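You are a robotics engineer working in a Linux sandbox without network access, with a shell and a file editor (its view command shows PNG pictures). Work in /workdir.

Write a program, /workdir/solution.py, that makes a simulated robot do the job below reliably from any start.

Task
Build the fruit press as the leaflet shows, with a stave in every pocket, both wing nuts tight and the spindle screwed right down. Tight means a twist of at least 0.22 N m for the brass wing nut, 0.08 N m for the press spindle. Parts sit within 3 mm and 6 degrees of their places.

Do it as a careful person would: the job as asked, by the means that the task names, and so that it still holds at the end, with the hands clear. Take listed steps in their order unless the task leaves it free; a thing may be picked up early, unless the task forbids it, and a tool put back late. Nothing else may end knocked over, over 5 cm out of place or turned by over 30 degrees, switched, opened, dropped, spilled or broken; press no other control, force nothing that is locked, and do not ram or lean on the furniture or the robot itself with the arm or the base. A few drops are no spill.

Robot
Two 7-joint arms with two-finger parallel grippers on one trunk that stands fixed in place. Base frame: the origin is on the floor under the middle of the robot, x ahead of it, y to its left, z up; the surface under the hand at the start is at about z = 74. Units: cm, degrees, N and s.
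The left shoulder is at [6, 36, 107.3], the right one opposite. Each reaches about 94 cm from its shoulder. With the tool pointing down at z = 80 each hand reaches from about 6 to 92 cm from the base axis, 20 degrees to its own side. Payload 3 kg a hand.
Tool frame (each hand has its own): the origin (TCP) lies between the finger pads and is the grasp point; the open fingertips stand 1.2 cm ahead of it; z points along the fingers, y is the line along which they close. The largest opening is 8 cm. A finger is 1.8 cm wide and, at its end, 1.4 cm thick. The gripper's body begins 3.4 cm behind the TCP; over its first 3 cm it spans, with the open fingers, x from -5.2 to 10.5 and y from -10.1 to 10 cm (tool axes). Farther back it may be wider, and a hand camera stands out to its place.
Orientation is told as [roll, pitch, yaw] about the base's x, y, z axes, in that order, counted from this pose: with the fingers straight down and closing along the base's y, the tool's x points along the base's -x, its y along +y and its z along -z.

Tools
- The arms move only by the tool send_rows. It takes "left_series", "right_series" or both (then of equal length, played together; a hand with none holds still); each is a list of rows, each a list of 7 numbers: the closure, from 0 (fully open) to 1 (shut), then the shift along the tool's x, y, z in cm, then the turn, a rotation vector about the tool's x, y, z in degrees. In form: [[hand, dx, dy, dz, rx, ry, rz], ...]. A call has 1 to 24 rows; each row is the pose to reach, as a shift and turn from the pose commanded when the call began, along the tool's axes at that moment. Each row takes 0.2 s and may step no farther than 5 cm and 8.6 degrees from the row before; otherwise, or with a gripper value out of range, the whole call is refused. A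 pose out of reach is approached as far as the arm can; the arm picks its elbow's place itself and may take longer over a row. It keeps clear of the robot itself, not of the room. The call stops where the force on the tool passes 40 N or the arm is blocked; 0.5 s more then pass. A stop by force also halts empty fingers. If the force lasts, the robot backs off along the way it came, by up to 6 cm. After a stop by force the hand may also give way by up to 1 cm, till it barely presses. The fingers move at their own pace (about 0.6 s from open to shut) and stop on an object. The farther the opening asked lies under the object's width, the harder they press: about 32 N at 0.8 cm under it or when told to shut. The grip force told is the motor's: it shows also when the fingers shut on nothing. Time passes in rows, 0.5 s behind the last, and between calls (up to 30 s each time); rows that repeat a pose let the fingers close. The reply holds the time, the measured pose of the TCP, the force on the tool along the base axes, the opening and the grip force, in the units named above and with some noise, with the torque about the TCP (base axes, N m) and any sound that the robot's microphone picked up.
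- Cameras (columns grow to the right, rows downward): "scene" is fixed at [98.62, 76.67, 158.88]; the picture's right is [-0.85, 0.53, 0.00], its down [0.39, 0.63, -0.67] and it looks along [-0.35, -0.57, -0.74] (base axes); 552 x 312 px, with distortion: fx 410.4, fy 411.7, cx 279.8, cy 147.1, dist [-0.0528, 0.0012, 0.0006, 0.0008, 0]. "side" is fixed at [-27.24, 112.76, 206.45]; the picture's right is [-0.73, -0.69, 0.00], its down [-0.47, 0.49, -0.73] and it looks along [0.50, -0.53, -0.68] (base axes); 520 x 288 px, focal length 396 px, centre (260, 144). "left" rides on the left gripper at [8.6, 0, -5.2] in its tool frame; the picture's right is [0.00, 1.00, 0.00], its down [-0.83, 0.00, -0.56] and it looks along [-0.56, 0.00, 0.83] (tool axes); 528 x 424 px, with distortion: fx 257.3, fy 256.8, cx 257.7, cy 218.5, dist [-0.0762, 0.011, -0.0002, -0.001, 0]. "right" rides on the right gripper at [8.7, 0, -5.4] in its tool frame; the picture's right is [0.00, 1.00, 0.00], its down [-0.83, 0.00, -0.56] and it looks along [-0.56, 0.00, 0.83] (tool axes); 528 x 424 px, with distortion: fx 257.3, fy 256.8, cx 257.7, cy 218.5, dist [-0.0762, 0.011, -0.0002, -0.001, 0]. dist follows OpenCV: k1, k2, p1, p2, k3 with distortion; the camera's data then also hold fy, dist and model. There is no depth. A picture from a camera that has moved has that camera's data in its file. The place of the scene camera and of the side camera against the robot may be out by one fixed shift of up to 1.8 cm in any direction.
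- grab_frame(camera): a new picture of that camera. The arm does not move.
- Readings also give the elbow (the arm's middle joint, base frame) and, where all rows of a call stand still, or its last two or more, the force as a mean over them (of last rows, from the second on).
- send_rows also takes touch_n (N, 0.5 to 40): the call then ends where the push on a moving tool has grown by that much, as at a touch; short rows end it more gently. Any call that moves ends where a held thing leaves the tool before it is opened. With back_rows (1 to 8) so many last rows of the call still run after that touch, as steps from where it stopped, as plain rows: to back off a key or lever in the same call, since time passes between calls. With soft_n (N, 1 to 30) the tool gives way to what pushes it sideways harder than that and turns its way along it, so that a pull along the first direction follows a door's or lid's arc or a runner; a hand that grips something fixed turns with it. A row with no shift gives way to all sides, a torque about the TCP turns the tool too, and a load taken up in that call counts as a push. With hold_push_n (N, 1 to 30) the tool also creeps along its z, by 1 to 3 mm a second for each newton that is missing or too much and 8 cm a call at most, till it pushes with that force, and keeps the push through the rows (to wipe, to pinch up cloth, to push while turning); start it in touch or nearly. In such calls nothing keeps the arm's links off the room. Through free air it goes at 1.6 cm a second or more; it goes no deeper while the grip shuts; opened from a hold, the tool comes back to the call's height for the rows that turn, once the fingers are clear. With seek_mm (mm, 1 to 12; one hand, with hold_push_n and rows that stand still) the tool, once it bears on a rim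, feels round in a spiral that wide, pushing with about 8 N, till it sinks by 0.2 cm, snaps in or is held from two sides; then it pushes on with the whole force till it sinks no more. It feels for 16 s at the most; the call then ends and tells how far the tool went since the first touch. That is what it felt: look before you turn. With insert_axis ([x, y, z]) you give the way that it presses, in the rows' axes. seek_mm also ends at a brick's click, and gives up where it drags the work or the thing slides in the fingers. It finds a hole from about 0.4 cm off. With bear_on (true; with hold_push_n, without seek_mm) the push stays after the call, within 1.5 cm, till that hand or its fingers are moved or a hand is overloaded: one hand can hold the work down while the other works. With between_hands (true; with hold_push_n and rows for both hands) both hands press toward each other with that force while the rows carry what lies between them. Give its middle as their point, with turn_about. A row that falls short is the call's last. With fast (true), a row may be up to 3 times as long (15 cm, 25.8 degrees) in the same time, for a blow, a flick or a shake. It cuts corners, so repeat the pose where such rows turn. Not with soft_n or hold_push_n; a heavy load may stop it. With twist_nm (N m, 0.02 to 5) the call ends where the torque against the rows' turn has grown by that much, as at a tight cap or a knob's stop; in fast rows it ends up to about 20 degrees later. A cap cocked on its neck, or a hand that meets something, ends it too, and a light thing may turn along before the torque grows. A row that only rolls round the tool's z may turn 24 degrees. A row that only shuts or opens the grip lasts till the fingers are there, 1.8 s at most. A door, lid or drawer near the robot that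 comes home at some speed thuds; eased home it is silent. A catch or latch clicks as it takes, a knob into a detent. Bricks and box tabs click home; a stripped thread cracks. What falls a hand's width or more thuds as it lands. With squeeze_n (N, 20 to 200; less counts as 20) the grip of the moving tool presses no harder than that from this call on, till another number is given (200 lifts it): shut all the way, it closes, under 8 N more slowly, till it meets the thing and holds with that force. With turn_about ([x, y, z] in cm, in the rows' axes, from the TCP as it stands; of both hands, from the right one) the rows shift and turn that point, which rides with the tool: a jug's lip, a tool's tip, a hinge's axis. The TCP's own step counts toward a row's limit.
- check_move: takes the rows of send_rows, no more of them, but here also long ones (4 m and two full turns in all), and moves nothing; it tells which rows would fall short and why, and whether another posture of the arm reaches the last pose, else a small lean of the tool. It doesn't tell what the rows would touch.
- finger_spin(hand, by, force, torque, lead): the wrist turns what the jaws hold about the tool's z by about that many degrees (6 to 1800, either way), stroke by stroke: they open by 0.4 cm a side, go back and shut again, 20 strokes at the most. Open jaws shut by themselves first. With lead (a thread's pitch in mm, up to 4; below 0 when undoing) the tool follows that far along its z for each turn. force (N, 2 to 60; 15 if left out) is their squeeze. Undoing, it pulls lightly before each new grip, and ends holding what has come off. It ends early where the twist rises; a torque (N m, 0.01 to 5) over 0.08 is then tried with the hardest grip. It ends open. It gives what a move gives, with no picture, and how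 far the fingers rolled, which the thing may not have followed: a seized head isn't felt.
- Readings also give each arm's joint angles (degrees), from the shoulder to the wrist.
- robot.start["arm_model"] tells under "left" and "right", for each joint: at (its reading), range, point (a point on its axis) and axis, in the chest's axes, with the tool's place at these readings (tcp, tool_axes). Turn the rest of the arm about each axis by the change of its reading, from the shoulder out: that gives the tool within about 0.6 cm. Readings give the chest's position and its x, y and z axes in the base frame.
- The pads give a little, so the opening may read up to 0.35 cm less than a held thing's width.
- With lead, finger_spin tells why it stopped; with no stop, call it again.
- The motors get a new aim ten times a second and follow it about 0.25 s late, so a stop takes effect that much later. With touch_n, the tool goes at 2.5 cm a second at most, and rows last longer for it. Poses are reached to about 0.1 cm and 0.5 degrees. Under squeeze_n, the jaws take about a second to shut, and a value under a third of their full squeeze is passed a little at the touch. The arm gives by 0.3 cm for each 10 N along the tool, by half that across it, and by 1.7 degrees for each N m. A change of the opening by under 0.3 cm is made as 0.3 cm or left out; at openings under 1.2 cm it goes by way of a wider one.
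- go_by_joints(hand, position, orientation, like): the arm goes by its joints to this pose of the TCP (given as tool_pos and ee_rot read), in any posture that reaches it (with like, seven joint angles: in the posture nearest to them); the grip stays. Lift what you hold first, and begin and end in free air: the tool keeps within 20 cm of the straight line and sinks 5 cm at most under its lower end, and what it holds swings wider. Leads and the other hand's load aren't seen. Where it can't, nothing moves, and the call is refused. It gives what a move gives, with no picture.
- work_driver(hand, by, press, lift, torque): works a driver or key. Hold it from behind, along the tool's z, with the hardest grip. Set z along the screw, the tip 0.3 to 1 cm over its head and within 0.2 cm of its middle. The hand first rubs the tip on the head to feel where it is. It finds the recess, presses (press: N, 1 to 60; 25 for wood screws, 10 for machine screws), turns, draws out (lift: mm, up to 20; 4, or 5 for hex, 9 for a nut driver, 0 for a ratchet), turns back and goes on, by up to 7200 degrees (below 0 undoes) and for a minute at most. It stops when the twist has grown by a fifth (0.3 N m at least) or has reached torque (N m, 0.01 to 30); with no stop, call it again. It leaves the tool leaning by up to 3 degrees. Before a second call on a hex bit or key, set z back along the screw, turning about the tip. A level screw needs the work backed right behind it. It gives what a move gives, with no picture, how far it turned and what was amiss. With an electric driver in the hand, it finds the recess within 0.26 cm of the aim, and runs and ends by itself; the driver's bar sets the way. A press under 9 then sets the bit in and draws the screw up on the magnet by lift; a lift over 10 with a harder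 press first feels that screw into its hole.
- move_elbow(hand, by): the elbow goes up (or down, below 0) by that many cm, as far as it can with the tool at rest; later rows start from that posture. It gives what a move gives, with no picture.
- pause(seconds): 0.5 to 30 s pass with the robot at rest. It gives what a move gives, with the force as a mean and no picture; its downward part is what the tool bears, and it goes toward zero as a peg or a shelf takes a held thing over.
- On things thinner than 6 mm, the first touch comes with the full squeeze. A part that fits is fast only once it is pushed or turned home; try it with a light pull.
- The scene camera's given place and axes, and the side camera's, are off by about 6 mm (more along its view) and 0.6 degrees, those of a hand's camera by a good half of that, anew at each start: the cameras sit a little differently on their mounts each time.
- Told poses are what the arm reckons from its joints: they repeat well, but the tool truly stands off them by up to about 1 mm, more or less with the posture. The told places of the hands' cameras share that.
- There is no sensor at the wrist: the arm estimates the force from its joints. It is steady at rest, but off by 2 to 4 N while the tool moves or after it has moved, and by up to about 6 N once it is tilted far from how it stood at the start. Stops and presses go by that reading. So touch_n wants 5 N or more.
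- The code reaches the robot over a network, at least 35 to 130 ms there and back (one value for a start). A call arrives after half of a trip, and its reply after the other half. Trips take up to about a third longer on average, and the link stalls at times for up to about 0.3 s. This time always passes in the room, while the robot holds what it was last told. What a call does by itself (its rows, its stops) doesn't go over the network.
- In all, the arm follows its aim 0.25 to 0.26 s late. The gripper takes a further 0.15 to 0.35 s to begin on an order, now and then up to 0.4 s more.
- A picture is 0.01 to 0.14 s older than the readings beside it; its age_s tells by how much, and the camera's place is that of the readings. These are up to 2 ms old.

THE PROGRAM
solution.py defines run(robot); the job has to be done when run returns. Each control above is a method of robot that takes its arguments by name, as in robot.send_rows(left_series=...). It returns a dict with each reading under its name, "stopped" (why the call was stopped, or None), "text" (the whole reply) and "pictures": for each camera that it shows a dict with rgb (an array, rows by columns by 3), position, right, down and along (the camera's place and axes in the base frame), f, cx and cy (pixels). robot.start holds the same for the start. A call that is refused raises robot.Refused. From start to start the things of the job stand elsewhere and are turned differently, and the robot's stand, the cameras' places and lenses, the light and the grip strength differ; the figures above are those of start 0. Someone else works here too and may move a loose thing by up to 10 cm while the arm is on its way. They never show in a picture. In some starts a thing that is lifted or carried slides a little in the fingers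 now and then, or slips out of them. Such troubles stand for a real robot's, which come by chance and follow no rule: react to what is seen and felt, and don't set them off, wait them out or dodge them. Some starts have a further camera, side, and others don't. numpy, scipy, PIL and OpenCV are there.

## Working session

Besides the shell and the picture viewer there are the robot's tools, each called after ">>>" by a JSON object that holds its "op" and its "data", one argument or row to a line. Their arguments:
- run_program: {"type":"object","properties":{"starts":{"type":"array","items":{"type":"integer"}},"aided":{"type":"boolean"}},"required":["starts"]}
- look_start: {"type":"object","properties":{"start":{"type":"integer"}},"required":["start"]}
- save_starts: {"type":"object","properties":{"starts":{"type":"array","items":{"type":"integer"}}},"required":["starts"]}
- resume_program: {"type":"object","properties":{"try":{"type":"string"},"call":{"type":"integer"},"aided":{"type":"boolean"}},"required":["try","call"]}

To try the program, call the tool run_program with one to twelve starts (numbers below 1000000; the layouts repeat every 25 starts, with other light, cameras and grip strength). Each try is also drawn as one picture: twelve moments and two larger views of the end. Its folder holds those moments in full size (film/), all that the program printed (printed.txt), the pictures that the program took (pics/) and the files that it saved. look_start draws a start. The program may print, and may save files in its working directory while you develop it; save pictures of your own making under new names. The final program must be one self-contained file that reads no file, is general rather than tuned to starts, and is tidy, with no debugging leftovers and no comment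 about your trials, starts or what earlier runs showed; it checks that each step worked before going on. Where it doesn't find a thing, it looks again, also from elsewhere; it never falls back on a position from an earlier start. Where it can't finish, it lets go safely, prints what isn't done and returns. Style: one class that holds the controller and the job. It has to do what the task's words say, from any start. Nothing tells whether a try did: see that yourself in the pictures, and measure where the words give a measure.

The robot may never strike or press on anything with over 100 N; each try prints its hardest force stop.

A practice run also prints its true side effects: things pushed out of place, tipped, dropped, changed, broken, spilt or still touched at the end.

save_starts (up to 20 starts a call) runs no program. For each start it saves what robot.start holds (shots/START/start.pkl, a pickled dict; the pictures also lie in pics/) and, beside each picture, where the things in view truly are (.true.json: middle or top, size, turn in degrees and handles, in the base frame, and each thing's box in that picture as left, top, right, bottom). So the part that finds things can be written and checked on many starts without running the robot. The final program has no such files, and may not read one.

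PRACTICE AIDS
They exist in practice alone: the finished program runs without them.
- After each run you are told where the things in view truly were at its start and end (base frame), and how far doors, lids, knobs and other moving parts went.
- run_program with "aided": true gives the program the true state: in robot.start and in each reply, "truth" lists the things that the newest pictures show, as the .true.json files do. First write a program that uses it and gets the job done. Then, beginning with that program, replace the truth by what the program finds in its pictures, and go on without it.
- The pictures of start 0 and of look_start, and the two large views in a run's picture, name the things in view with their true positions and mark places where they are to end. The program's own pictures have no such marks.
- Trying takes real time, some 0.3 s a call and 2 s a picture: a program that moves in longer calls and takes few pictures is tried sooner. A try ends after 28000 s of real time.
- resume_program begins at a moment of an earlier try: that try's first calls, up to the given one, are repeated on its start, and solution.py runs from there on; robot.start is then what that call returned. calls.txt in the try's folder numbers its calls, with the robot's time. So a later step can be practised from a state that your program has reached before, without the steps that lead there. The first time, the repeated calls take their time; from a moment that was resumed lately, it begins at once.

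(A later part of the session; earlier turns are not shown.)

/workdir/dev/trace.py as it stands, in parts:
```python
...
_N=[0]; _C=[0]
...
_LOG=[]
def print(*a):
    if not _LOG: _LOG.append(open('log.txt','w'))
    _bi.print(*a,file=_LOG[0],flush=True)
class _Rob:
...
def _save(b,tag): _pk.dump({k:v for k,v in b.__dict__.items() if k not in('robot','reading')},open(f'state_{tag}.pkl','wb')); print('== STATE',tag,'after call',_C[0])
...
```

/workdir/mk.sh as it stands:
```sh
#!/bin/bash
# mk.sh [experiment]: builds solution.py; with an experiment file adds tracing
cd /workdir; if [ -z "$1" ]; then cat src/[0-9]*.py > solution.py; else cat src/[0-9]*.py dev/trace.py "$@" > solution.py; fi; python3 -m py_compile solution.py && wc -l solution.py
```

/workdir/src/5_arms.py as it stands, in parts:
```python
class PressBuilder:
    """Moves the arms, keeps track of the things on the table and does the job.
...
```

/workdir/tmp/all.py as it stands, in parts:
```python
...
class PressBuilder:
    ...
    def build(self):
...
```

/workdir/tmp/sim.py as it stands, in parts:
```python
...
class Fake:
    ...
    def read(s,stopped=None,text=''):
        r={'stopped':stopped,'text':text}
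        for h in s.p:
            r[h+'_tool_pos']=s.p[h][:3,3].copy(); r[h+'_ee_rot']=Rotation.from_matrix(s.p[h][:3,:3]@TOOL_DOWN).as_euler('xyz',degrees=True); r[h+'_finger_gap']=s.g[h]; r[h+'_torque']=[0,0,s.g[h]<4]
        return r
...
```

```bash
cd /workdir && cat src/6_*.py src/7_*.py
```

```text
    # ------------------------------------------------------------ eyes

    def known(self, *without):
        """The things on the table and in the press, apart from those named."""
        return [thing for name, thing in self.things.items() if name not in without and not (self.load and self.load.name == name)]

    def terrain(self, *without):
        return terrain_of(self.known(*without))

    def cover(self, near, *without):
        """Points on whatever may hide something near a pose from a camera."""
        points = [transform(thing.pose, SOLIDS[thing.kind]) for thing in self.known("leaflet", *without) if apart(thing.pose, near) < 24]
        if self.load and self.load.name not in without:
            points.append(transform(self.tool(self.load.hand) @ self.load.hold, SOLIDS[self.things[self.load.name].kind]))
        return np.vstack(points) if points else None

    def look(self, hand):
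        self.send(hand, [np.eye(4)])
        self.check_load(hand)
        picture = self.robot.grab_frame(camera=hand)["pictures"][hand]
        return make_view(picture, self.lens[hand], self.tool(hand), self.gap(hand))

    def look_at(self, hand, point, distance=24.0, turn=0.0, aside=0.0, pitches=(12, 0, -10, -20, -30)):
        """A picture of a point from the side that is turned so far from the shoulder's; None if the arm can't get there."""
        terrain = self.terrain()
        for pitch in pitches:
            tool = tool_at(point, bearing(point - SHOULDERS[hand]) + turn, pitch)
            tool = tool @ frame((0, aside, 0) - CAMERA - distance * CAMERA_AXIS)
            tool = raised(tool, max(0.0, 2.0 - self.headroom(hand, tool, terrain)))
            if slack(hand, tool) > 0.5:
                self.travel(hand, tool)
                return self.look(hand)
        return None

    def overview(self, sway=0.0):
        """Two pictures of the table from each hand; the sway moves the places that they are taken from."""
        views = []
        for hand, side in (("right", -1), ("left", 1)):
            for camera, pitch in (((50 + sway, side * (20 - sway), 120 - sway), 14), ((62 - sway, side * (42 + sway), 116), 8)):
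                self.travel(hand, tool_at(camera, 0, pitch) @ frame(-CAMERA))
                views.append(self.look(hand))
            if self.lens[hand].table_hue is None:
                self.lens[hand].table_hue = table_hue(views[-2:])
        return views

    def close_views(self, point, distance=24.0, count=2):
        """Pictures of a point from different sides, taken by the nearer hand if it is free."""
        views = []
        for hand in sorted(SHOULDERS, key=lambda hand: np.linalg.norm(point - SHOULDERS[hand]) + 30 * bool(self.load and self.load.hand == hand)):
            for turn in np.sign(WRIST_MIDDLE[hand]) * np.array([-15, 60, 20]):
                views += filter(None, [self.look_at(hand, point, distance, turn)])
                if len(views) == count:
                    return views
        return views

    def note(self, name, kind, pose, carrier=None):
        self.things[name] = SimpleNamespace(name=name, kind=kind, pose=pose, carrier=carrier, lost=False)

    def lose(self, name, trouble):
        self.things[name].lost = True
        raise RuntimeError(trouble)

    def fitted(self, name):
        return self.things[name].carrier == "pan"

    def riders(self, name):
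        return [thing for thing in self.things.values() if thing.carrier == name]

    def shift(self, name, pose):
        """Notes a new pose of a thing and of all that stands in it."""
        for thing in self.riders(name):
            thing.pose = pose @ inverse(self.things[name].pose) @ thing.pose
        self.things[name].pose = pose

    def candidates(self, name, kind, views, around=None):
        """Where the pictures seem to show a thing, near a point or anywhere on the table, the likeliest first."""
        region = (self.front - 1, 103, -72, 68)
        if around is not None:
            region = (max(region[0], around[0] - 14), around[0] + 14, around[1] - 14, around[1] + 14)
        others = [thing for thing in self.known(name) if thing.carrier != name and not thing.lost]
        distance, matches = terrain_of(others).distance, []
        staves = [transform(thing.pose, SOLIDS["stave"]) for thing in others if thing.kind == "stave"]
        cover = np.vstack(staves) if staves else None
        for pattern in ("lying spindle", "standing spindle") if kind == "spindle" else (kind,):
            for score, pose in detect(views, pattern, region, 3, lambda at: distance[cells(at)] >= ROOM.get(pattern, 0), cover=cover):
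                if pattern == "lying spindle":
                    pose = pose @ SPINDLE_LYING
                elif pattern == "standing spindle" and apart(pose, self.things["block"].pose) < 1.5:
                    pose = raised(pose, BLOCK_TOP - HUB_BOTTOM)
                matches.append((score, pose))
        return [pose for score, pose in sorted(matches, key=lambda match: -match[0])[:4]]

    def survey(self):
        """Finds every thing: the large ones in an overview, so that they can't be taken for small ones, then those from near by."""
        views = self.overview()
        self.front, self.things = table_front(views), {}
        for kind in ("pan", "leaflet", "beam", "hoop", "rack", "plate", "block", "drain"):
            if kind == "leaflet":
                pose = detect(views, kind, (self.things["pan"].pose[0, 3] + 8, 115, -30, 45), yaws=np.arange(-14, 15, 2))[0][1]
            else:
                pose = self.candidates(kind, kind, views)[0]
            self.note(kind, kind, pose)
            for k, slot in enumerate(SLOTS if kind == "rack" else ()):
                self.note(f"stave {k + 1}", "stave", pose @ slot, "rack")
        block = self.things["block"].pose
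        views += self.close_views(transform(block, UP * 2), 28)
        for name in ("first nut", "second nut", "spindle"):
            self.note(name, name.split()[-1], block)
            self.find(name, views)

    def inspect(self, name, count=1):
        """Measures a thing from near by; tells whether it is where it was last seen."""
        thing = self.things[name]
        middle = transform(thing.pose, (SOLIDS[thing.kind].min(0) + SOLIDS[thing.kind].max(0)) / 2)
        views = self.close_views(middle, 18 + SOLIDS[thing.kind][:, 0].max() / 2, count)
        return bool(views) and self.measure(name, views)

    def find(self, name, views=None):
        """Looks for a thing round the place where it was last seen, then all over the table."""
        thing = self.things[name]
        last = thing.pose
        for attempt in range(4):
            around = None if attempt % 2 or views else last[:3, 3]
            views = views or (self.overview(2.0 * attempt) if around is None else self.close_views(around, 30 + 2 * attempt))
            for pose in self.candidates(name, thing.kind, views, around):
                if thing.kind == "rack":
                    pose = pose @ upright(yaw=180 * (abs(wrapped(yaw_of(pose) - yaw_of(last))) > 90))
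                self.shift(name, pose)
                if self.inspect(name):
                    thing.lost = False
                    return
            self.shift(name, last)
            views = None
        self.lose(name, f"the {name} is nowhere to be seen")

    def empty_pockets(self):
        filled = [thing.pose for thing in self.riders("pan") if thing.kind == "stave"]
        return [k for k in range(12) if all(apart(self.things["pan"].pose @ POCKETS[k], pose) > 1 for pose in filled)]

    def fit_pan(self, views, mount_spread=None):
        """Measures the pan where it was last seen; tells whether it is there."""
        pan, spread, empty = self.things["pan"].pose, (1, 1, 0, 0, 0, 4), self.empty_pockets()
        cover = self.cover(pan, "pan")

        def shape(eye):
            sharp = [(pan_edges(empty), "R"), (post_edges(eye, not self.fitted("beam")), "any")]
            return sharp if len(empty) > 6 else sharp + edges_of("pan", eye)
        for rough in (False, True) if mount_spread is None else (True,):
            pose = pan
            if rough:
                pose, _, mount = fit(views, lambda eye: edges_of("pan", eye), pan, spread, (16, 11, 7, 4, 3), cover=cover, mount_spread=mount_spread)
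                if mount_spread is not None:
                    views[0].lens.mount = mount
            pose, share, mount = fit(views, shape, pose, spread, (3, 2.5, 2, 1.5), cover=cover, mount_spread=mount_spread)
            if share > 0.6:
                self.shift("pan", pose)
                if mount_spread is not None:
                    views[0].lens.mount = mount
                return True
        return False

    def calibrate(self, hand):
        """Finds how the hand's camera sits on its mount, from pictures of the pan taken all round."""
        middle, way = transform(self.things["pan"].pose, UP * PAN_RIM), np.sign(WRIST_MIDDLE[hand])
        views = [self.look_at(hand, middle, distance, way * turn, aside, pitches)
                 for turn, distance, aside, pitches in ((-85, 24, 0, (12, 0)), (0, 23, 10, (0, -10, -20)), (0, 27, -10, (0, -10, -20)),
                                                        (85, 24, 0, (12, 0)), (170, 23, 9, (15, 25)), (170, 26, -9, (25, 15)))]
        views = [view for view in views if view]
        if len(views) < 3 or not self.fit_pan(views, (0.5, 0.5, 0.7, 0.5, 0.5, 0.5)):
            raise RuntimeError("the pan is not where it was seen")

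    def measure(self, name, views, reaches=(12, 8, 5, 3, 2, 1.5)):
        """Measures a thing on the table where it was last seen; tells whether it is there."""
        thing = self.things[name]
        if thing.kind in ("pan", "spindle"):
            return self.fit_pan(views) if thing.kind == "pan" else self.measure_spindle(views)
        slots = [inverse(thing.pose) @ stave.pose for stave in self.riders(name) if stave.kind == "stave"]

        def shape(eye):
            staves = [placed(slot, outline(STAVE_CORNERS, transform(inverse(slot), eye))) for slot in slots]
            return edges_of(thing.kind, eye) + [(edges[edges[:, 2] > RACK_TOP + 0.5], "yellow") for edges in staves]
        turn = 0 if thing.kind in ("drain", "plate") else 8
        pose, share, _ = fit(views, shape, thing.pose, (1, 1, 0, 0, 0, turn), reaches, cover=self.cover(thing.pose, name))
        if share > 0.45:
            self.shift(name, pose)
        return share > 0.45

    def confirm(self, name, view):
        if not self.measure(name, [view]):
            self.lose(name, f"the {name} is not where it was seen")

    def measure_spindle(self, views):
        """The spindle either stands or lies on its hub, with either end of its handle down."""
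        thing = self.things["spindle"]
        lying, cover = lean_of(thing.pose) > 45, self.cover(thing.pose, "spindle")
        hub = upright(z=HANDLE - 1)
        spread = (0.6, 0.02, 0.6, 0.3, 6, 3) if lying else (0.6, 0.6, 0.05, 1.5, 1.5, 10)

        def shape(eye):
            return [(placed(inverse(hub), edges), name) for edges, name in edges_of("spindle", transform(hub, eye))]
        pose, share, _ = max((fit(views, shape, thing.pose @ hub @ upright(yaw=roll), spread, reaches, thing.pose[:3, :3], cover)
                              for roll in (-9, 0, 9) for reaches in ((5, 4, 3, 2), (12, 8, 5, 3, 2))), key=lambda result: result[1])
        if share > 0.45 and lying:
            thing.pose = upright(*transform(pose, UP)[:2], TABLE, bearing(pose[:3, 2]) + 90) @ SPINDLE_LYING
        elif share > 0.45:
            thing.pose = pose @ inverse(hub)
        return share > 0.45

    def measure_load(self, view):
        """Measures how the part sits in the fingers; tells whether it was seen."""
        load = self.load
        kind, hold = self.things[load.name].kind, load.hold

        def shape(eye):
            return [(placed(hold, edges), name) for edges, name in edges_of(kind, transform(inverse(hold), eye))]
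        pose, share, _ = max((fit([view], shape, view.tool, (0.3, 0.08, 0.12, 0.5, 3, 0.7), reaches, view.tool[:3, :3])
                              for reaches in ((7, 5, 3, 2), (18, 13, 9, 7, 5, 3, 2))), key=lambda result: result[1])
        if share > 0.45:
            load.hold = inverse(view.tool) @ pose @ hold
        return share > 0.45

    # ------------------------------------------------------------ handling

    def plan(self, name, goals, grasps=None, pose=None, terrain=None):
        """The easiest way to take a thing from its pose to one of the goals, or None."""
        thing, terrain = self.things[name], terrain or self.terrain(name)
        pose = thing.pose if pose is None else pose
        picks = [(grasp.cost + awkwardness(hand, pose @ grasp.tool, grasp.opening, terrain), hand, grasp)
                 for hand in SHOULDERS for grasp in grasps or grasps_of(thing.kind)]
        best = SimpleNamespace(cost=math.inf)
        for cost, hand, grasp in sorted(picks, key=lambda pick: pick[0]):
            if cost >= best.cost:
                break
            for goal in goals:
                total = cost + awkwardness(hand, goal @ grasp.tool, grasp.width + 0.7, terrain)
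                if total < best.cost:
                    best = SimpleNamespace(cost=total, hand=hand, grasp=grasp, goal=goal)
        return best if best.cost < math.inf else None

    def takeable(self, name, terrain):
        thing = self.things[name]
        return any(awkwardness(hand, thing.pose @ grasp.tool, grasp.opening, terrain) < math.inf
                   for grasp in grasps_of(thing.kind) for hand in SHOULDERS)

    def take(self, name, plan):
        """Looks at the thing from just above its grasp, then grips it."""
        thing, hand, grasp = self.things[name], plan.hand, plan.grasp
        self.opening[hand] = 8.0
        self.travel(hand, raised(thing.pose @ grasp.tool, 6.5))
        self.confirm(thing.carrier if thing.kind == "stave" else name, self.look(hand))
        tool = thing.pose @ grasp.tool
        self.opening[hand] = grasp.opening
        self.move(hand, raised(tool, 3))
        if self.lower(hand, tool, 10, 0.5) > 0.3:
            self.move(hand, raised(tool, 7))
            raise RuntimeError(f"the hand met something above the {name}")
        self.settle(hand, tool, within=0.07)
        if abs(self.grip(hand, 0) - grasp.width + 0.1) > 0.35:
            self.grip(hand, grasp.opening)
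            self.move(hand, raised(tool, 7))
            self.lose(name, f"the fingers missed the {name}")
        hold = inverse(self.tool(hand)) @ thing.pose
        hold[1, 3] = inverse(grasp.tool)[1, 3]
        self.load, thing.carrier = SimpleNamespace(name=name, hand=hand, hold=hold, gap=self.gap(hand)), None
        self.move(hand, raised(tool, 2.5), 0.8)

    def let_go(self, rise=4.0):
        """Opens the fingers a little and takes the hand straight up."""
        load, self.load = self.load, None
        self.things[load.name].pose = self.tool(load.hand) @ load.hold
        self.grip(load.hand, load.gap + 0.8)
        self.move(load.hand, raised(self.aim[load.hand], rise), 1.5)

    def free_spots(self, name, terrain):
        """Poses on the table with room for a thing as it lies, the handiest first."""
        thing = self.things[name]
        points = transform(thing.pose, SOLIDS[thing.kind])[:, :2]
        middle = (points.min(0) + points.max(0)) / 2
        radius = np.linalg.norm(points - middle, axis=1).max()
        spots = np.array([(x, y) for x in np.arange(self.front + radius + 2, 88, 4.0) for y in range(-52, 53, 4)])
        room = terrain.distance[cells(spots)] - radius
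        stretch = np.hypot(spots[:, 0] - SHOULDERS["left"][0], abs(spots[:, 1]) - SHOULDERS["left"][1])
        cost = 4 * np.maximum(8 - room, 0) + 4 * np.maximum(stretch - 70, 0) + np.linalg.norm(spots - middle, axis=1)
        turns = (0,) if SYMMETRY.get(thing.kind) == 0 else range(0, SYMMETRY.get(thing.kind, 360), 45)
        return [upright(*spots[k], 0, turn) @ upright(*-middle) @ thing.pose
                for k in np.argsort(cost) if room[k] > 1.5 and stretch[k] < 78 for turn in turns]

    def set_down(self, goal):
        """Puts the load on the table."""
        hand = self.load.hand
        self.travel(hand, raised(goal @ inverse(self.load.hold), 2.0))
        self.lower(hand, raised(goal @ inverse(self.load.hold), -0.8), 6)
        name = self.load.name
        self.let_go()
        self.things[name].pose = goal

    def put_back(self):
        if self.load:
            self.set_down(self.things[self.load.name].pose)

    def fetch(self, name, goals, grasps=None):
        """Takes a thing so that it can be brought to one of the goals, and returns that goal.

        Where no such hold can be had, it first moves the thing to a better place.
        """
        if self.load and self.load.name == name:
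            terrain, release = self.terrain(), inverse(self.load.hold)
            costs = [awkwardness(self.load.hand, goal @ release, self.load.gap + 0.8, terrain) for goal in goals]
            if min(costs) < math.inf:
                return goals[np.argmin(costs)]
        self.put_back()
        plan = self.plan(name, goals, grasps)
        if plan is None and self.bring_near(name, goals, grasps):
            plan = self.plan(name, goals, grasps)
        if plan is None:
            raise RuntimeError(f"the {name} can't be reached")
        self.take(name, plan)
        return plan.goal

    def bring_near(self, name, goals, grasps, later=None):
        """Moves a thing to where it can be taken to a goal, with the table as it is or will be later; tells whether it could."""
        now, choices = self.terrain(name), []
        for count, spot in enumerate(self.free_spots(name, later or now)[:800] if self.takeable(name, now) else ()):
            onward = self.plan(name, goals or [spot], grasps, spot, later or now)
            plan = onward and self.plan(name, [spot], terrain=now)
            if plan:
                choices.append((plan.cost + onward.cost + count / 60, count, plan))
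            if choices and count > choices[0][1] + 40:
                break
        if choices:
            plan = min(choices)[2]
            self.take(name, plan)
            self.set_down(plan.goal)
        return bool(choices)

    def present(self, base, seat, height, aside=(0, 0, 0)):
        """Brings the load above its seat in the base's frame, and measures both the load and the base from there."""
        hand, pose = self.load.hand, self.things[base].pose
        above, stands = raised(pose @ seat @ inverse(self.load.hold), height), []
        outward = heading(yaw_of(above) + 180)
        for side in (1, -1, 0):
            tool = frame(side * pose[:3, :3] @ aside) @ above
            beyond = (transform(tool, CAMERA) - pose[:3, 3]) @ outward
            stands.append(frame(outward * max(0.0, 7 - beyond) * (base == "pan")) @ tool)
        self.travel(hand, next((tool for tool in stands if slack(hand, tool) > 0.5), above))
        view = self.look(hand)
        if not self.measure_load(view):
            raise RuntimeError(f"the {self.load.name} is not seen in the fingers")
        self.confirm(base, view)

    def insert(self, goal, depth, force):
        """Lowers the load into a close fit of that depth; tells whether it went in, and draws it back if not."""
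        hand, tool = self.load.hand, goal @ inverse(self.load.hold)
        self.travel(hand, raised(tool, depth + 2.0))
        self.settle(hand, raised(tool, depth + 0.3), self.load.hold[2, 3])
        left = self.lower(hand, raised(tool, -0.3), force) - 0.3
        if left > min(0.6, depth / 2):
            self.move(hand, raised(self.aim[hand], max(0.0, depth - left) + 1.0), 0.5, free=False)
        return left <= min(0.6, depth / 2)
```

```bash
cd /workdir && cat src/8_*.py src/9_*.py; cat tmp/sim.py; cat tmp/sub.py
```

```text
    # ------------------------------------------------------------ the job

    def pan_room(self, pose, terrain):
        outline = SOLIDS["pan"][SOLIDS["pan"][:, 2] == 0][::6]
        points = transform(pose, outline)
        return terrain.distance[cells(points)].min(), points[:, 0].min() - self.front

    def workplace(self, cleared=()):
        """The easiest slide of the pan to where the left hand reaches every pocket, the right hand both posts, and the
        loose parts can still be taken; those named are to be cleared out of its way. None if there is no such slide."""
        pan, others, with_pan = self.things["pan"].pose, self.terrain("pan", *cleared), self.terrain(*cleared)

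        def cost(pose):
            posts = transform(pose, [(POST, 0, 0), (-POST, 0, 0)])
            right = np.linalg.norm((posts - SHOULDERS["right"])[:, :2], axis=1).max()
            left = np.linalg.norm((pose[:3, 3] - SHOULDERS["left"])[:2]) + POCKET_RADIUS
            room, edge = self.pan_room(pose, others)
            if max(right, left) > 78.5 or edge < 0.5:
                return math.inf
            return (0.4 * max(0, right - 73) ** 2 + 0.4 * max(0, left - 73) ** 2 + 0.5 * max(0, 6 - room) ** 2 + max(0, 3 - edge) ** 2
                    + 0.25 * apart(pose, pan) + abs(wrapped(yaw_of(pose) - yaw_of(pan))) / 20 + 2 * (pose is not pan))

        goals = [pan] + [nudged(pan, np.r_[dx, dy, 0, 0, 0, turn])
                         for dx in range(-26, 5, 2) for dy in range(-16, 13, 2) for turn in range(-90, 91, 15)]
        costs, tight = np.array([cost(goal) for goal in goals]), min(1.5, self.pan_room(pan, others)[0] - 0.2)
        holds = [(grasp.cost + awkwardness(hand, pan @ grasp.tool, grasp.opening, with_pan), hand, grasp)
                 for hand in SHOULDERS for grasp in grasps_of("pan")]
        holds = sorted((hold for hold in holds if hold[0] < math.inf), key=lambda hold: hold[0])
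        loose = [name for name in SEATS if not self.things[name].carrier and name not in cleared and self.takeable(name, self.terrain("pan", name))]
        for k in np.argsort(costs)[:min(400, (costs < 40).sum())]:
            way = [between(pan, goals[k], share) for share in np.linspace(0, 1, 16)]
            if min(self.pan_room(pose, others)[0] for pose in way) < tight:
                continue
            hold = next((hold for hold in holds if all(awkwardness(hold[1], pose @ hold[2].tool, 6.0, others) < 5 for pose in way[::3])), None)
            if k and not hold:
                continue
            moved = SimpleNamespace(kind="pan", pose=goals[k])
            blocked = next((name for name in loose if not self.takeable(name, terrain_of(self.known("pan", name, *cleared) + [moved]))), None)
            if not blocked:
                return SimpleNamespace(hold=hold if k else None, goal=goals[k], way=way, cost=costs[k])
            loose.sort(key=lambda name: name != blocked)
        return None

    def draw_pan_in(self):
        """Pulls the pan by the near side of its wall, when it is too far off for a hand to get in between its posts."""
        pan, others, with_pan, pulls = self.things["pan"].pose, self.terrain("pan"), self.terrain(), []
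        for angle in range(15, 360, 30):
            goal = pan @ frame(5 * heading(angle))
            for hand in SHOULDERS:
                for yaw in (angle + 90, angle - 90):
                    grasp = SimpleNamespace(tool=tool_at(6.0 * heading(angle) + (PAN_RIM - 0.05) * UP, yaw), opening=5.0)
                    cost = awkwardness(hand, pan @ grasp.tool, grasp.opening, with_pan) + max(0.0, 3 - self.pan_room(goal, others)[0])
                    pulls.append((cost - slack(hand, goal @ grasp.tool) / 4, hand, grasp, goal))
        cost, hand, grasp, goal = min(pulls, key=lambda pull: pull[0])
        if cost == math.inf:
            raise RuntimeError("the pan can't be reached")
        self.slide_pan(hand, grasp, goal, 0.0)

    def place_pan(self):
        if not self.takeable("pan", self.terrain()):
            self.draw_pan_in()
        plan = self.workplace()
        if plan is None or plan.cost > 20:
            small = ("first nut", "second nut", "spindle")
            plan = self.workplace(small) or plan
            if plan is None:
                raise RuntimeError("there is no place for the pan that both hands reach")
            swept = [SimpleNamespace(kind="pan", pose=pose) for pose in plan.way]
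            distance = terrain_of(swept).distance
            for name in small:
                if distance[cells(transform(self.things[name].pose, SOLIDS[self.things[name].kind]))].min() < 4:
                    self.calibrate("right")
                    if not self.bring_near(name, None, None, terrain_of(self.known(name) + swept)):
                        raise RuntimeError(f"the {name} is in the pan's way")
        if plan.hold:
            self.slide_pan(*plan.hold[1:], plan.goal, 8.0)

    def slide_pan(self, hand, grasp, goal, opening):
        """Slides the pan with the fingers spread in its well or shut on its wall, taking much of its weight off the table."""
        pan = self.things["pan"]
        self.opening[hand] = 8.0
        self.travel(hand, raised(pan.pose @ grasp.tool, 13))
        if not self.fit_pan([self.look(hand)], (0.3, 0.3, 0.7, 0.3, 0.3, 0.3)):
            self.lose("pan", "the pan is not where it was seen")
        self.opening[hand] = grasp.opening
        self.settle(hand, raised(pan.pose @ grasp.tool, 12))
        self.move(hand, raised(pan.pose @ grasp.tool, 3))
        if self.lower(hand, pan.pose @ grasp.tool, 10, 0.5) > 0.3:
            self.move(hand, raised(self.aim[hand], 12))
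            self.lose("pan", "the hand met something above the pan")
        self.grip(hand, opening)
        self.move(hand, raised(self.aim[hand], 0.6), 0.3, free=False)
        steps = math.ceil(max(apart(pan.pose, goal) / 0.8, abs(wrapped(yaw_of(goal) - yaw_of(pan.pose))) / 3))
        hold = inverse(pan.pose) @ self.aim[hand]
        self.follow(hand, [between(pan.pose, goal, k / steps) @ hold for k in range(1, steps + 1)], free=False)
        self.move(hand, raised(self.aim[hand], -0.6), 0.3, free=False)
        moved = self.tool(hand) @ inverse(grasp.tool)
        self.shift("pan", upright(*moved[:2, 3], TABLE, yaw_of(moved)))
        self.grip(hand, grasp.opening)
        self.move(hand, raised(self.aim[hand], 13))
        if not self.fit_pan([self.look(hand)]):
            self.lose("pan", "the pan did not follow the hand")

    def prepare_pan(self):
        """Slides the pan into reach, calibrates the cameras on it and measures the crowded things anew."""
        self.place_pan()
        for hand in SHOULDERS:
            self.calibrate(hand)
        for name in ("block", "first nut", "second nut", "spindle"):
            if not self.inspect(name, 2):
                self.find(name)

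    def seats(self, name):
        return [self.things["pan"].pose @ seat for seat in SEATS[name]]

    def terrain_at(self, name):
        """The table as it will be at a part's turn, with the parts before it in the press and the spindle in its block."""
        before = list(SEATS)[:list(SEATS).index(name)]
        things = self.known(name, *before) + [SimpleNamespace(kind=self.things[part].kind, pose=self.seats(part)[0]) for part in before]
        if name != "spindle" and lean_of(self.things["spindle"].pose) > 45:
            things += [SimpleNamespace(kind="spindle", pose=pose) for pose in self.block_seats(HUB_BOTTOM)[:12:2]]
        return terrain_of(things)

    def block_seats(self, depth):
        return [self.things["block"].pose @ upright(z=BLOCK_TOP - depth, yaw=yaw) for yaw in range(0, 360, 15)]

    def lay_out(self):
        """While there is still room, moves each part that the growing press would box in, and stands the spindle up."""
        self.put_back()
        for name in 2 * ("first nut", "second nut", "spindle") + ("beam", "plate", "hoop"):
            thing, later = self.things[name], self.terrain_at(name)
            plan = self.plan(name, self.seats(name), fitting_grasps(thing.kind), terrain=later)
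            if plan or thing.kind not in ("nut", "spindle") and self.takeable(name, later):
                continue
            if name != "spindle":
                self.bring_near(name, self.seats(name), fitting_grasps(thing.kind), later)
            elif self.takeable(name, self.terrain(name)):
                self.stand_spindle(later)

    def stand_spindle(self, later):
        """Stands the spindle in its block so that it can later be taken by its top; its handle slides down the open fingers."""
        block, depth = self.things["block"], 2.0
        goals = [goal for goal, rest in zip(self.block_seats(depth), self.block_seats(HUB_BOTTOM))
                 if self.plan("spindle", self.seats("spindle"), fitting_grasps("spindle"), rest, later)]
        seat = inverse(block.pose) @ self.fetch("spindle", goals)
        hand = self.load.hand
        for x, y in SEARCH:
            self.present("block", seat, depth + 3)
            if self.insert(block.pose @ seat @ upright(0.15 * x, 0.15 * y), depth, 6):
                self.load = None
                self.note("spindle", "spindle", raised(block.pose @ seat, depth - HUB_BOTTOM), "block")
                self.grip(hand, 5.0)
                if lean_of(self.aim[hand]) > 10:
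                    self.move(hand, frame(-4.5 * heading(bearing(self.aim[hand][:3, 2]))) @ self.aim[hand], 0.4)
                self.move(hand, raised(self.aim[hand], 6))
                if not self.inspect("spindle", 2):
                    self.lose("spindle", "the spindle does not stand in its block")
                return
        raise RuntimeError("the spindle does not go into its block")

    def fit_part(self, name):
        """Fetches a part, lowers it into its seat and lets go; where it lands on a rim, it tries a little aside."""
        pan, kind = self.things["pan"], self.things[name].kind
        height, depth, force = {"drain": (5, PAN_RIM - PAN_FLOOR, 8), "stave": (14, PAN_RIM - PAN_FLOOR, 8), "hoop": (7, HOOP_LIP, 8),
                                "plate": (12, 7.0, 8), "beam": (6, POST_TIP - POST_SHOULDER, 12)}[kind]
        seat = inverse(pan.pose) @ self.fetch(name, self.seats(name), fitting_grasps(kind))
        aside = (0, -8, 0) if kind == "beam" else 3 / POCKET_RADIUS * seat[:3, 3] * (1, 1, 0)
        for x, y in SEARCH:
            self.present("pan", seat, height, aside)
            if self.insert(pan.pose @ seat @ upright(0.12 * x, 0.12 * y), depth, force):
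                self.let_go()
                return self.note(name, kind, pan.pose @ seat, "pan")
        raise RuntimeError(f"the {name} does not go in")

    def fasten(self, name):
        if name == "spindle":
            if not self.load and lean_of(self.things[name].pose) > 45:
                self.stand_spindle(self.terrain(name))
            self.screw_down(name, self.start_thread(name, THREAD_START), POST_SHOULDER + BUSH_TOP - HUB_BOTTOM, 0.3, 2.4, 0.2)
        else:
            self.screw_down(name, self.start_thread(name, 0.8), POST_SHOULDER + BEAM_TOP, 0.125, 0, 0.42)

    def start_thread(self, name, depth):
        """Sets a threaded part on its mate and turns it under a light push, till a light pull shows that it has caught."""
        thing, pan, start = self.things[name], self.things["pan"], SEATS[name][0]
        self.fetch(name, self.seats(name), fitting_grasps(thing.kind))
        hand = self.load.hand
        seat = start @ upright(yaw=140 - wrist_of(hand, pan.pose @ start @ inverse(self.load.hold))[1])
        for x, y in SEARCH:
            self.present("pan", seat, depth + 3.5)
            if not self.insert(pan.pose @ seat @ upright(0.12 * x, 0.12 * y), depth, 6):
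                continue
            self.roll(hand, 250, 15, hold_push_n=5)
            self.aim[hand] = self.tool(hand)
            self.send(hand, [np.eye(4)] * 2)
            if self.move(hand, raised(self.aim[hand], 1.0), 0.1, free=False, touch_n=9):
                caught, self.load = self.tool(hand) @ self.load.hold, None
                self.note(name, thing.kind, pan.pose @ start @ upright(yaw=yaw_of(caught) - yaw_of(pan.pose)), "pan")
                return hand
            self.move(hand, raised(self.aim[hand], depth + 1), 0.5, free=False)
        raise RuntimeError(f"the thread of the {name} does not catch")

    def screw_down(self, name, hand, seat, pitch, rise, twist):
        """Turns a part half a turn at a time till it holds the twist; between strokes the fingers rise over its handle.

        The twist that it holds is what the reading drops by when the fingers open with the arm at rest.
        """
        thing = self.things[name]
        grasp = grasps_of(thing.kind)[0]
        for _ in range(30):
            stroke = 20 + (wrist_of(hand, thing.pose @ grasp.tool)[1] - STROKE_END - 20) % 180
            self.grip(hand, 4.5)
            if rise:
                self.move(hand, raised(self.aim[hand], rise))
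            self.roll(hand, wrist_of(hand, self.aim[hand])[1] - STROKE_END - stroke)
            self.settle(hand, tool_at(transform(thing.pose, grasp.tool[:3, 3]), yaw_of(self.aim[hand])), within=0.08)
            if abs(self.grip(hand, 0) - grasp.width + 0.1) > 0.4:
                raise RuntimeError(f"the fingers missed the {name}")
            snug = self.roll(hand, stroke, 10, twist_nm=0.33)
            sunk = pitch * (stroke + STROKE_END - wrist_of(hand, self.tool(hand))[1]) / 360
            thing.pose = upright(*thing.pose[:2, 3], max(TABLE + seat, thing.pose[2, 3] - sunk), yaw_of(self.tool(hand)))
            for _ in range(5 * snug):
                self.roll(hand, 6, 2)
                held = self.reading[hand + "_torque"][2]
                self.grip(hand, 4.5)
                thing.pose = upright(*thing.pose[:3, 3], yaw_of(self.tool(hand)))
                if held - self.reading[hand + "_torque"][2] > twist:
                    return self.move(hand, raised(self.aim[hand], 5))
                self.grip(hand, 0)
        raise RuntimeError(f"the {name} does not get tight")

    def attempt(self, step, *arguments):
        """Does a step; after a mishap it finds again what was lost and starts the step anew. Tells whether it worked."""
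        for tries in range(6):
            try:
                for thing in list(self.things.values()):
                    if thing.lost:
                        self.find(thing.name)
                if tries % 3 == 2:
                    self.put_back()
                step(*arguments)
                return True
            except (RuntimeError, self.robot.Refused) as trouble:
                print(f"Trouble: {trouble}.")
        return False

    def withdraw(self):
        self.put_back()
        for hand in SHOULDERS:
            self.park(hand)

    def build(self):
        ready = all(self.attempt(step) for step in (self.survey, self.prepare_pan, self.lay_out))
        undone = list(SEATS)
        while ready and undone and self.attempt(self.fasten if self.things[undone[0]].kind in ("nut", "spindle") else self.fit_part, undone[0]):
            print(f"The {undone.pop(0)} is in place.")
        self.attempt(self.withdraw)
        print(f"Not done: {', '.join(undone)}." if undone else "The press is built.")


def run(robot):
    PressBuilder(robot).build()
# kinematic dry run of the planning: sim.py N.. (states tmp/stN.pkl); N+100*k = jittered copy
exec(open('dev/off.py').read())
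V='-v' in sys.argv
class Fake:
    class Refused(Exception): pass
    def __init__(s):
        s.p={'left':tool_at((44.3,36.5,103),0),'right':tool_at((48.4,-3.5,102),0)}; s.g={'left':8.,'right':8.}; s.width=0; s.n=0; s.notes=[]; s.start=s.read(); s.b=None
        s.start['pictures']={h:{'position':transform(s.p[h],CAMERA)} for h in s.p}
    def read(s,stopped=None,text=''):
        r={'stopped':stopped,'text':text}
        for h in s.p:
            r[h+'_tool_pos']=s.p[h][:3,3].copy(); r[h+'_ee_rot']=Rotation.from_matrix(s.p[h][:3,:3]@TOOL_DOWN).as_euler('xyz',degrees=True); r[h+'_finger_gap']=s.g[h]; r[h+'_torque']=[0,0,s.g[h]<4]
        return r
    def send_rows(s,**k):
        h='left' if 'left_series' in k else 'right'; p0=s.p[h]; s.n+=1
        for r in k[h+'_series']:
            q=p0@frame(r[1:4],rotation(r[4:7])); s.g[h]=8*(1-r[0]) if r[0]<1 else s.width-.1
            sl=slack(h,q)
            if sl<-1.0:
                s.notes.append(f'REACH {h} {xyz(q)} {sl:.1f} w{wrist_of(h,q)[1]:.0f}'); return s.read(None,'out of reach')
            s.p[h]=q
        return s.read('x' if k.get('touch_n')==9 or 'twist_nm' in k else None)
def sim(i):
    R=Fake(); b=PressBuilder(R); b.front,th=pickle.load(open(f'tmp/st{i%100}.pkl','rb')); log=[]
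    if i>=100:
        rg=np.random.default_rng(i)
        for n in th:
            if th[n].kind in('stave','leaflet','rack'): continue
            for _ in range(20):
                q=nudged(th[n].pose,np.r_[rg.normal(0,1,2),0,0,0,rg.normal(0,12)]); T=terrain_of([t for m,t in th.items() if m!=n]); P=transform(q,SOLIDS[th[n].kind])
                if (T.slim[cells(P)]<=np.maximum(P[:,2],TABLE)+.01).all() and transform(q,SOLIDS[th[n].kind].mean(0))[0]>b.front+1.5: th[n].pose=q; break
    b.survey=lambda:setattr(b,'things',th)
    b.look=lambda h:1; b.measure=lambda *a:True; b.measure_load=lambda v:True; b.fit_pan=lambda *a:True
    tk=b.take
    def take(n,p):
        R.width=p.grasp.width; tk(n,p)
        if V or b.things[n].kind!='stave' or p.cost>4.2: log.append(f"{n[:6]}:{p.hand[0]}{lean_of(b.things[n].pose@p.grasp.tool):.0f}/{p.cost:.1f}")
    b.screw_down=lambda n,h,*a:b.grip(h,4.5)
    dp=b.draw_pan_in; b.draw_pan_in=lambda:(log.append('PULL'),dp())
    b.take=take; sd=b.set_down
    def set_down(g): log.append(f'>({g[0,3]:.0f},{g[1,3]:.0f})'); sd(g)
    b.set_down=set_down; wp=b.workplace
    def workplace(c=()):
        r=wp(c); log.append('pan NONE' if r is None else f"pan {r.hold and r.hold[1][0]}/{r.cost:.0f} {(r.goal-b.things['pan'].pose)[:2,3].round(0)} {wrapped(yaw_of(r.goal)-yaw_of(b.things['pan'].pose)):.0f}"); return r
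    b.workplace=workplace; la=b.look_at; cnt=[0,0]
    out=[]; globals()['print']=lambda *a:out.append(a[0]) if 'in place' not in a[0] else 0
    t=time.time()
    try: b.build()
    finally: del globals()['print']
    print(i,f'{time.time()-t:.0f}s c{R.n}',' '.join(log),'|',list(dict.fromkeys(out)),R.notes[:3],flush=True); return b
if __name__=='__main__':
    for i in [int(a) for a in sys.argv[1:] if a[0]!='-']: b=sim(i)
def sub(p,a,b,n=1):
    p='/workdir/src/'+[f for f in __import__('os').listdir('/workdir/src') if f.startswith(str(p))][0] if isinstance(p,int) else p
    s=open(p).read(); assert a in s,(p,a); open(p,'w').write(s.replace(a,b) if n==0 else s.replace(a,b,n))
def cut(p,a,b,new):
    p='/workdir/src/'+[f for f in __import__('os').listdir('/workdir/src') if f.startswith(str(p))][0] if isinstance(p,int) else p
    s=open(p).read(); i=s.index(a); j=s.index(b,i+1) if b else len(s); open(p,'w').write(s[:i]+new+s[j:])
```

```bash
cd /workdir && cat > dev/x4.py <<'EOF'
_att=PressBuilder.attempt
def _attempt(s,step,*a):
    print('=====',step.__name__,a,'c',_C[0],'t',s.reading['clock'],'v',_N[0])
    r=_att(s,step,*a); _save(s,step.__name__+''.join(a).replace(' ','')); return r
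PressBuilder.attempt=_attempt
def _end():
    _LOG[0].flush()
    L=open('log.txt').read().split('\n')
    for l in L:
        if l.startswith(('Trouble','Not done','The press','Traceback')): _bi.print(l[:150])
def run(robot):
    try: PressBuilder(_Rob(robot)).build()
    except Exception: print(_tb.format_exc())
    _end()
EOF
./mk.sh dev/x4.py
```

```text
1506 solution.py
```

>>> {"op": "run_program", "data": {
  "starts": [0],
  "aided": true
}}

```text
start 0: the program ran to its end; ended at 1264 s after 773 calls; force stops 0; side effects: none; picture: runs/032_start0/film.png
truly, at the start (base frame, cm): press pan middle [67.7, 14.7, 81.7], turned -173.0 degrees; drain plate middle [89.2, 35.8, 75.3], turned 173.0 degrees; beech stave middle [49.4, 49.0, 79.0], turned -86.0 degrees; beech stave middle [49.7, 43.6, 79.0], turned -86.0 degrees; beech stave middle [50.1, 38.2, 79.0], turned -86.0 degrees; beech stave middle [50.5, 32.8, 79.0], turned -86.0 degrees; beech stave middle [54.4, 49.3, 79.0], turned -86.0 degrees; beech stave middle [54.7, 43.9, 79.0], turned -86.0 degrees; beech stave middle [55.1, 38.6, 79.0], turned -86.0 degrees; beech stave middle [55.5, 33.2, 79.0], turned -86.0 degrees; beech stave middle [59.3, 49.7, 79.0], turned -86.0 degrees; beech stave middle [59.7, 44.3, 79.0], turned -86.0 degrees; beech stave middle [60.1, 38.9, 79.0], turned -86.0 degrees; beech stave middle [60.5, 33.5, 79.0], turned -86.0 degrees; red hoop middle [72.5, -11.6, 74.8], turned -95.0 degrees; pressure plate middle [71.2, 47.6, 76.7], turned -87.0 degrees
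truly, at the end (base frame, cm): press pan middle [58.5, 14.6, 81.7], turned 152.0 degrees; drain plate middle [57.9, 13.6, 78.3], turned -50.0 degrees; beech stave middle [54.1, 17.1, 81.5], turned -133.0 degrees; beech stave middle [56.4, 18.6, 81.5], turned 17.0 degrees; beech stave middle [59.1, 18.6, 81.5], turned -13.0 degrees; beech stave middle [61.5, 17.4, 81.5], turned -43.0 degrees; beech stave middle [63.0, 15.1, 81.5], turned -73.0 degrees; beech stave middle [63.1, 12.4, 81.5], turned -102.0 degrees; beech stave middle [61.8, 10.0, 81.5], turned -133.0 degrees; beech stave middle [59.5, 8.5, 81.5], turned 18.0 degrees; beech stave middle [56.8, 8.5, 81.5], turned -13.0 degrees; beech stave middle [54.4, 9.7, 81.5], turned -43.0 degrees; beech stave middle [53.0, 12.0, 81.5], turned -73.0 degrees; beech stave middle [52.8, 14.7, 81.5], turned -103.0 degrees; red hoop middle [57.9, 13.6, 85.4], turned -27.0 degrees; pressure plate middle [58.0, 13.4, 82.3], turned -145.0 degrees
Trouble: the pan is not where it was seen.
The press is built.
```

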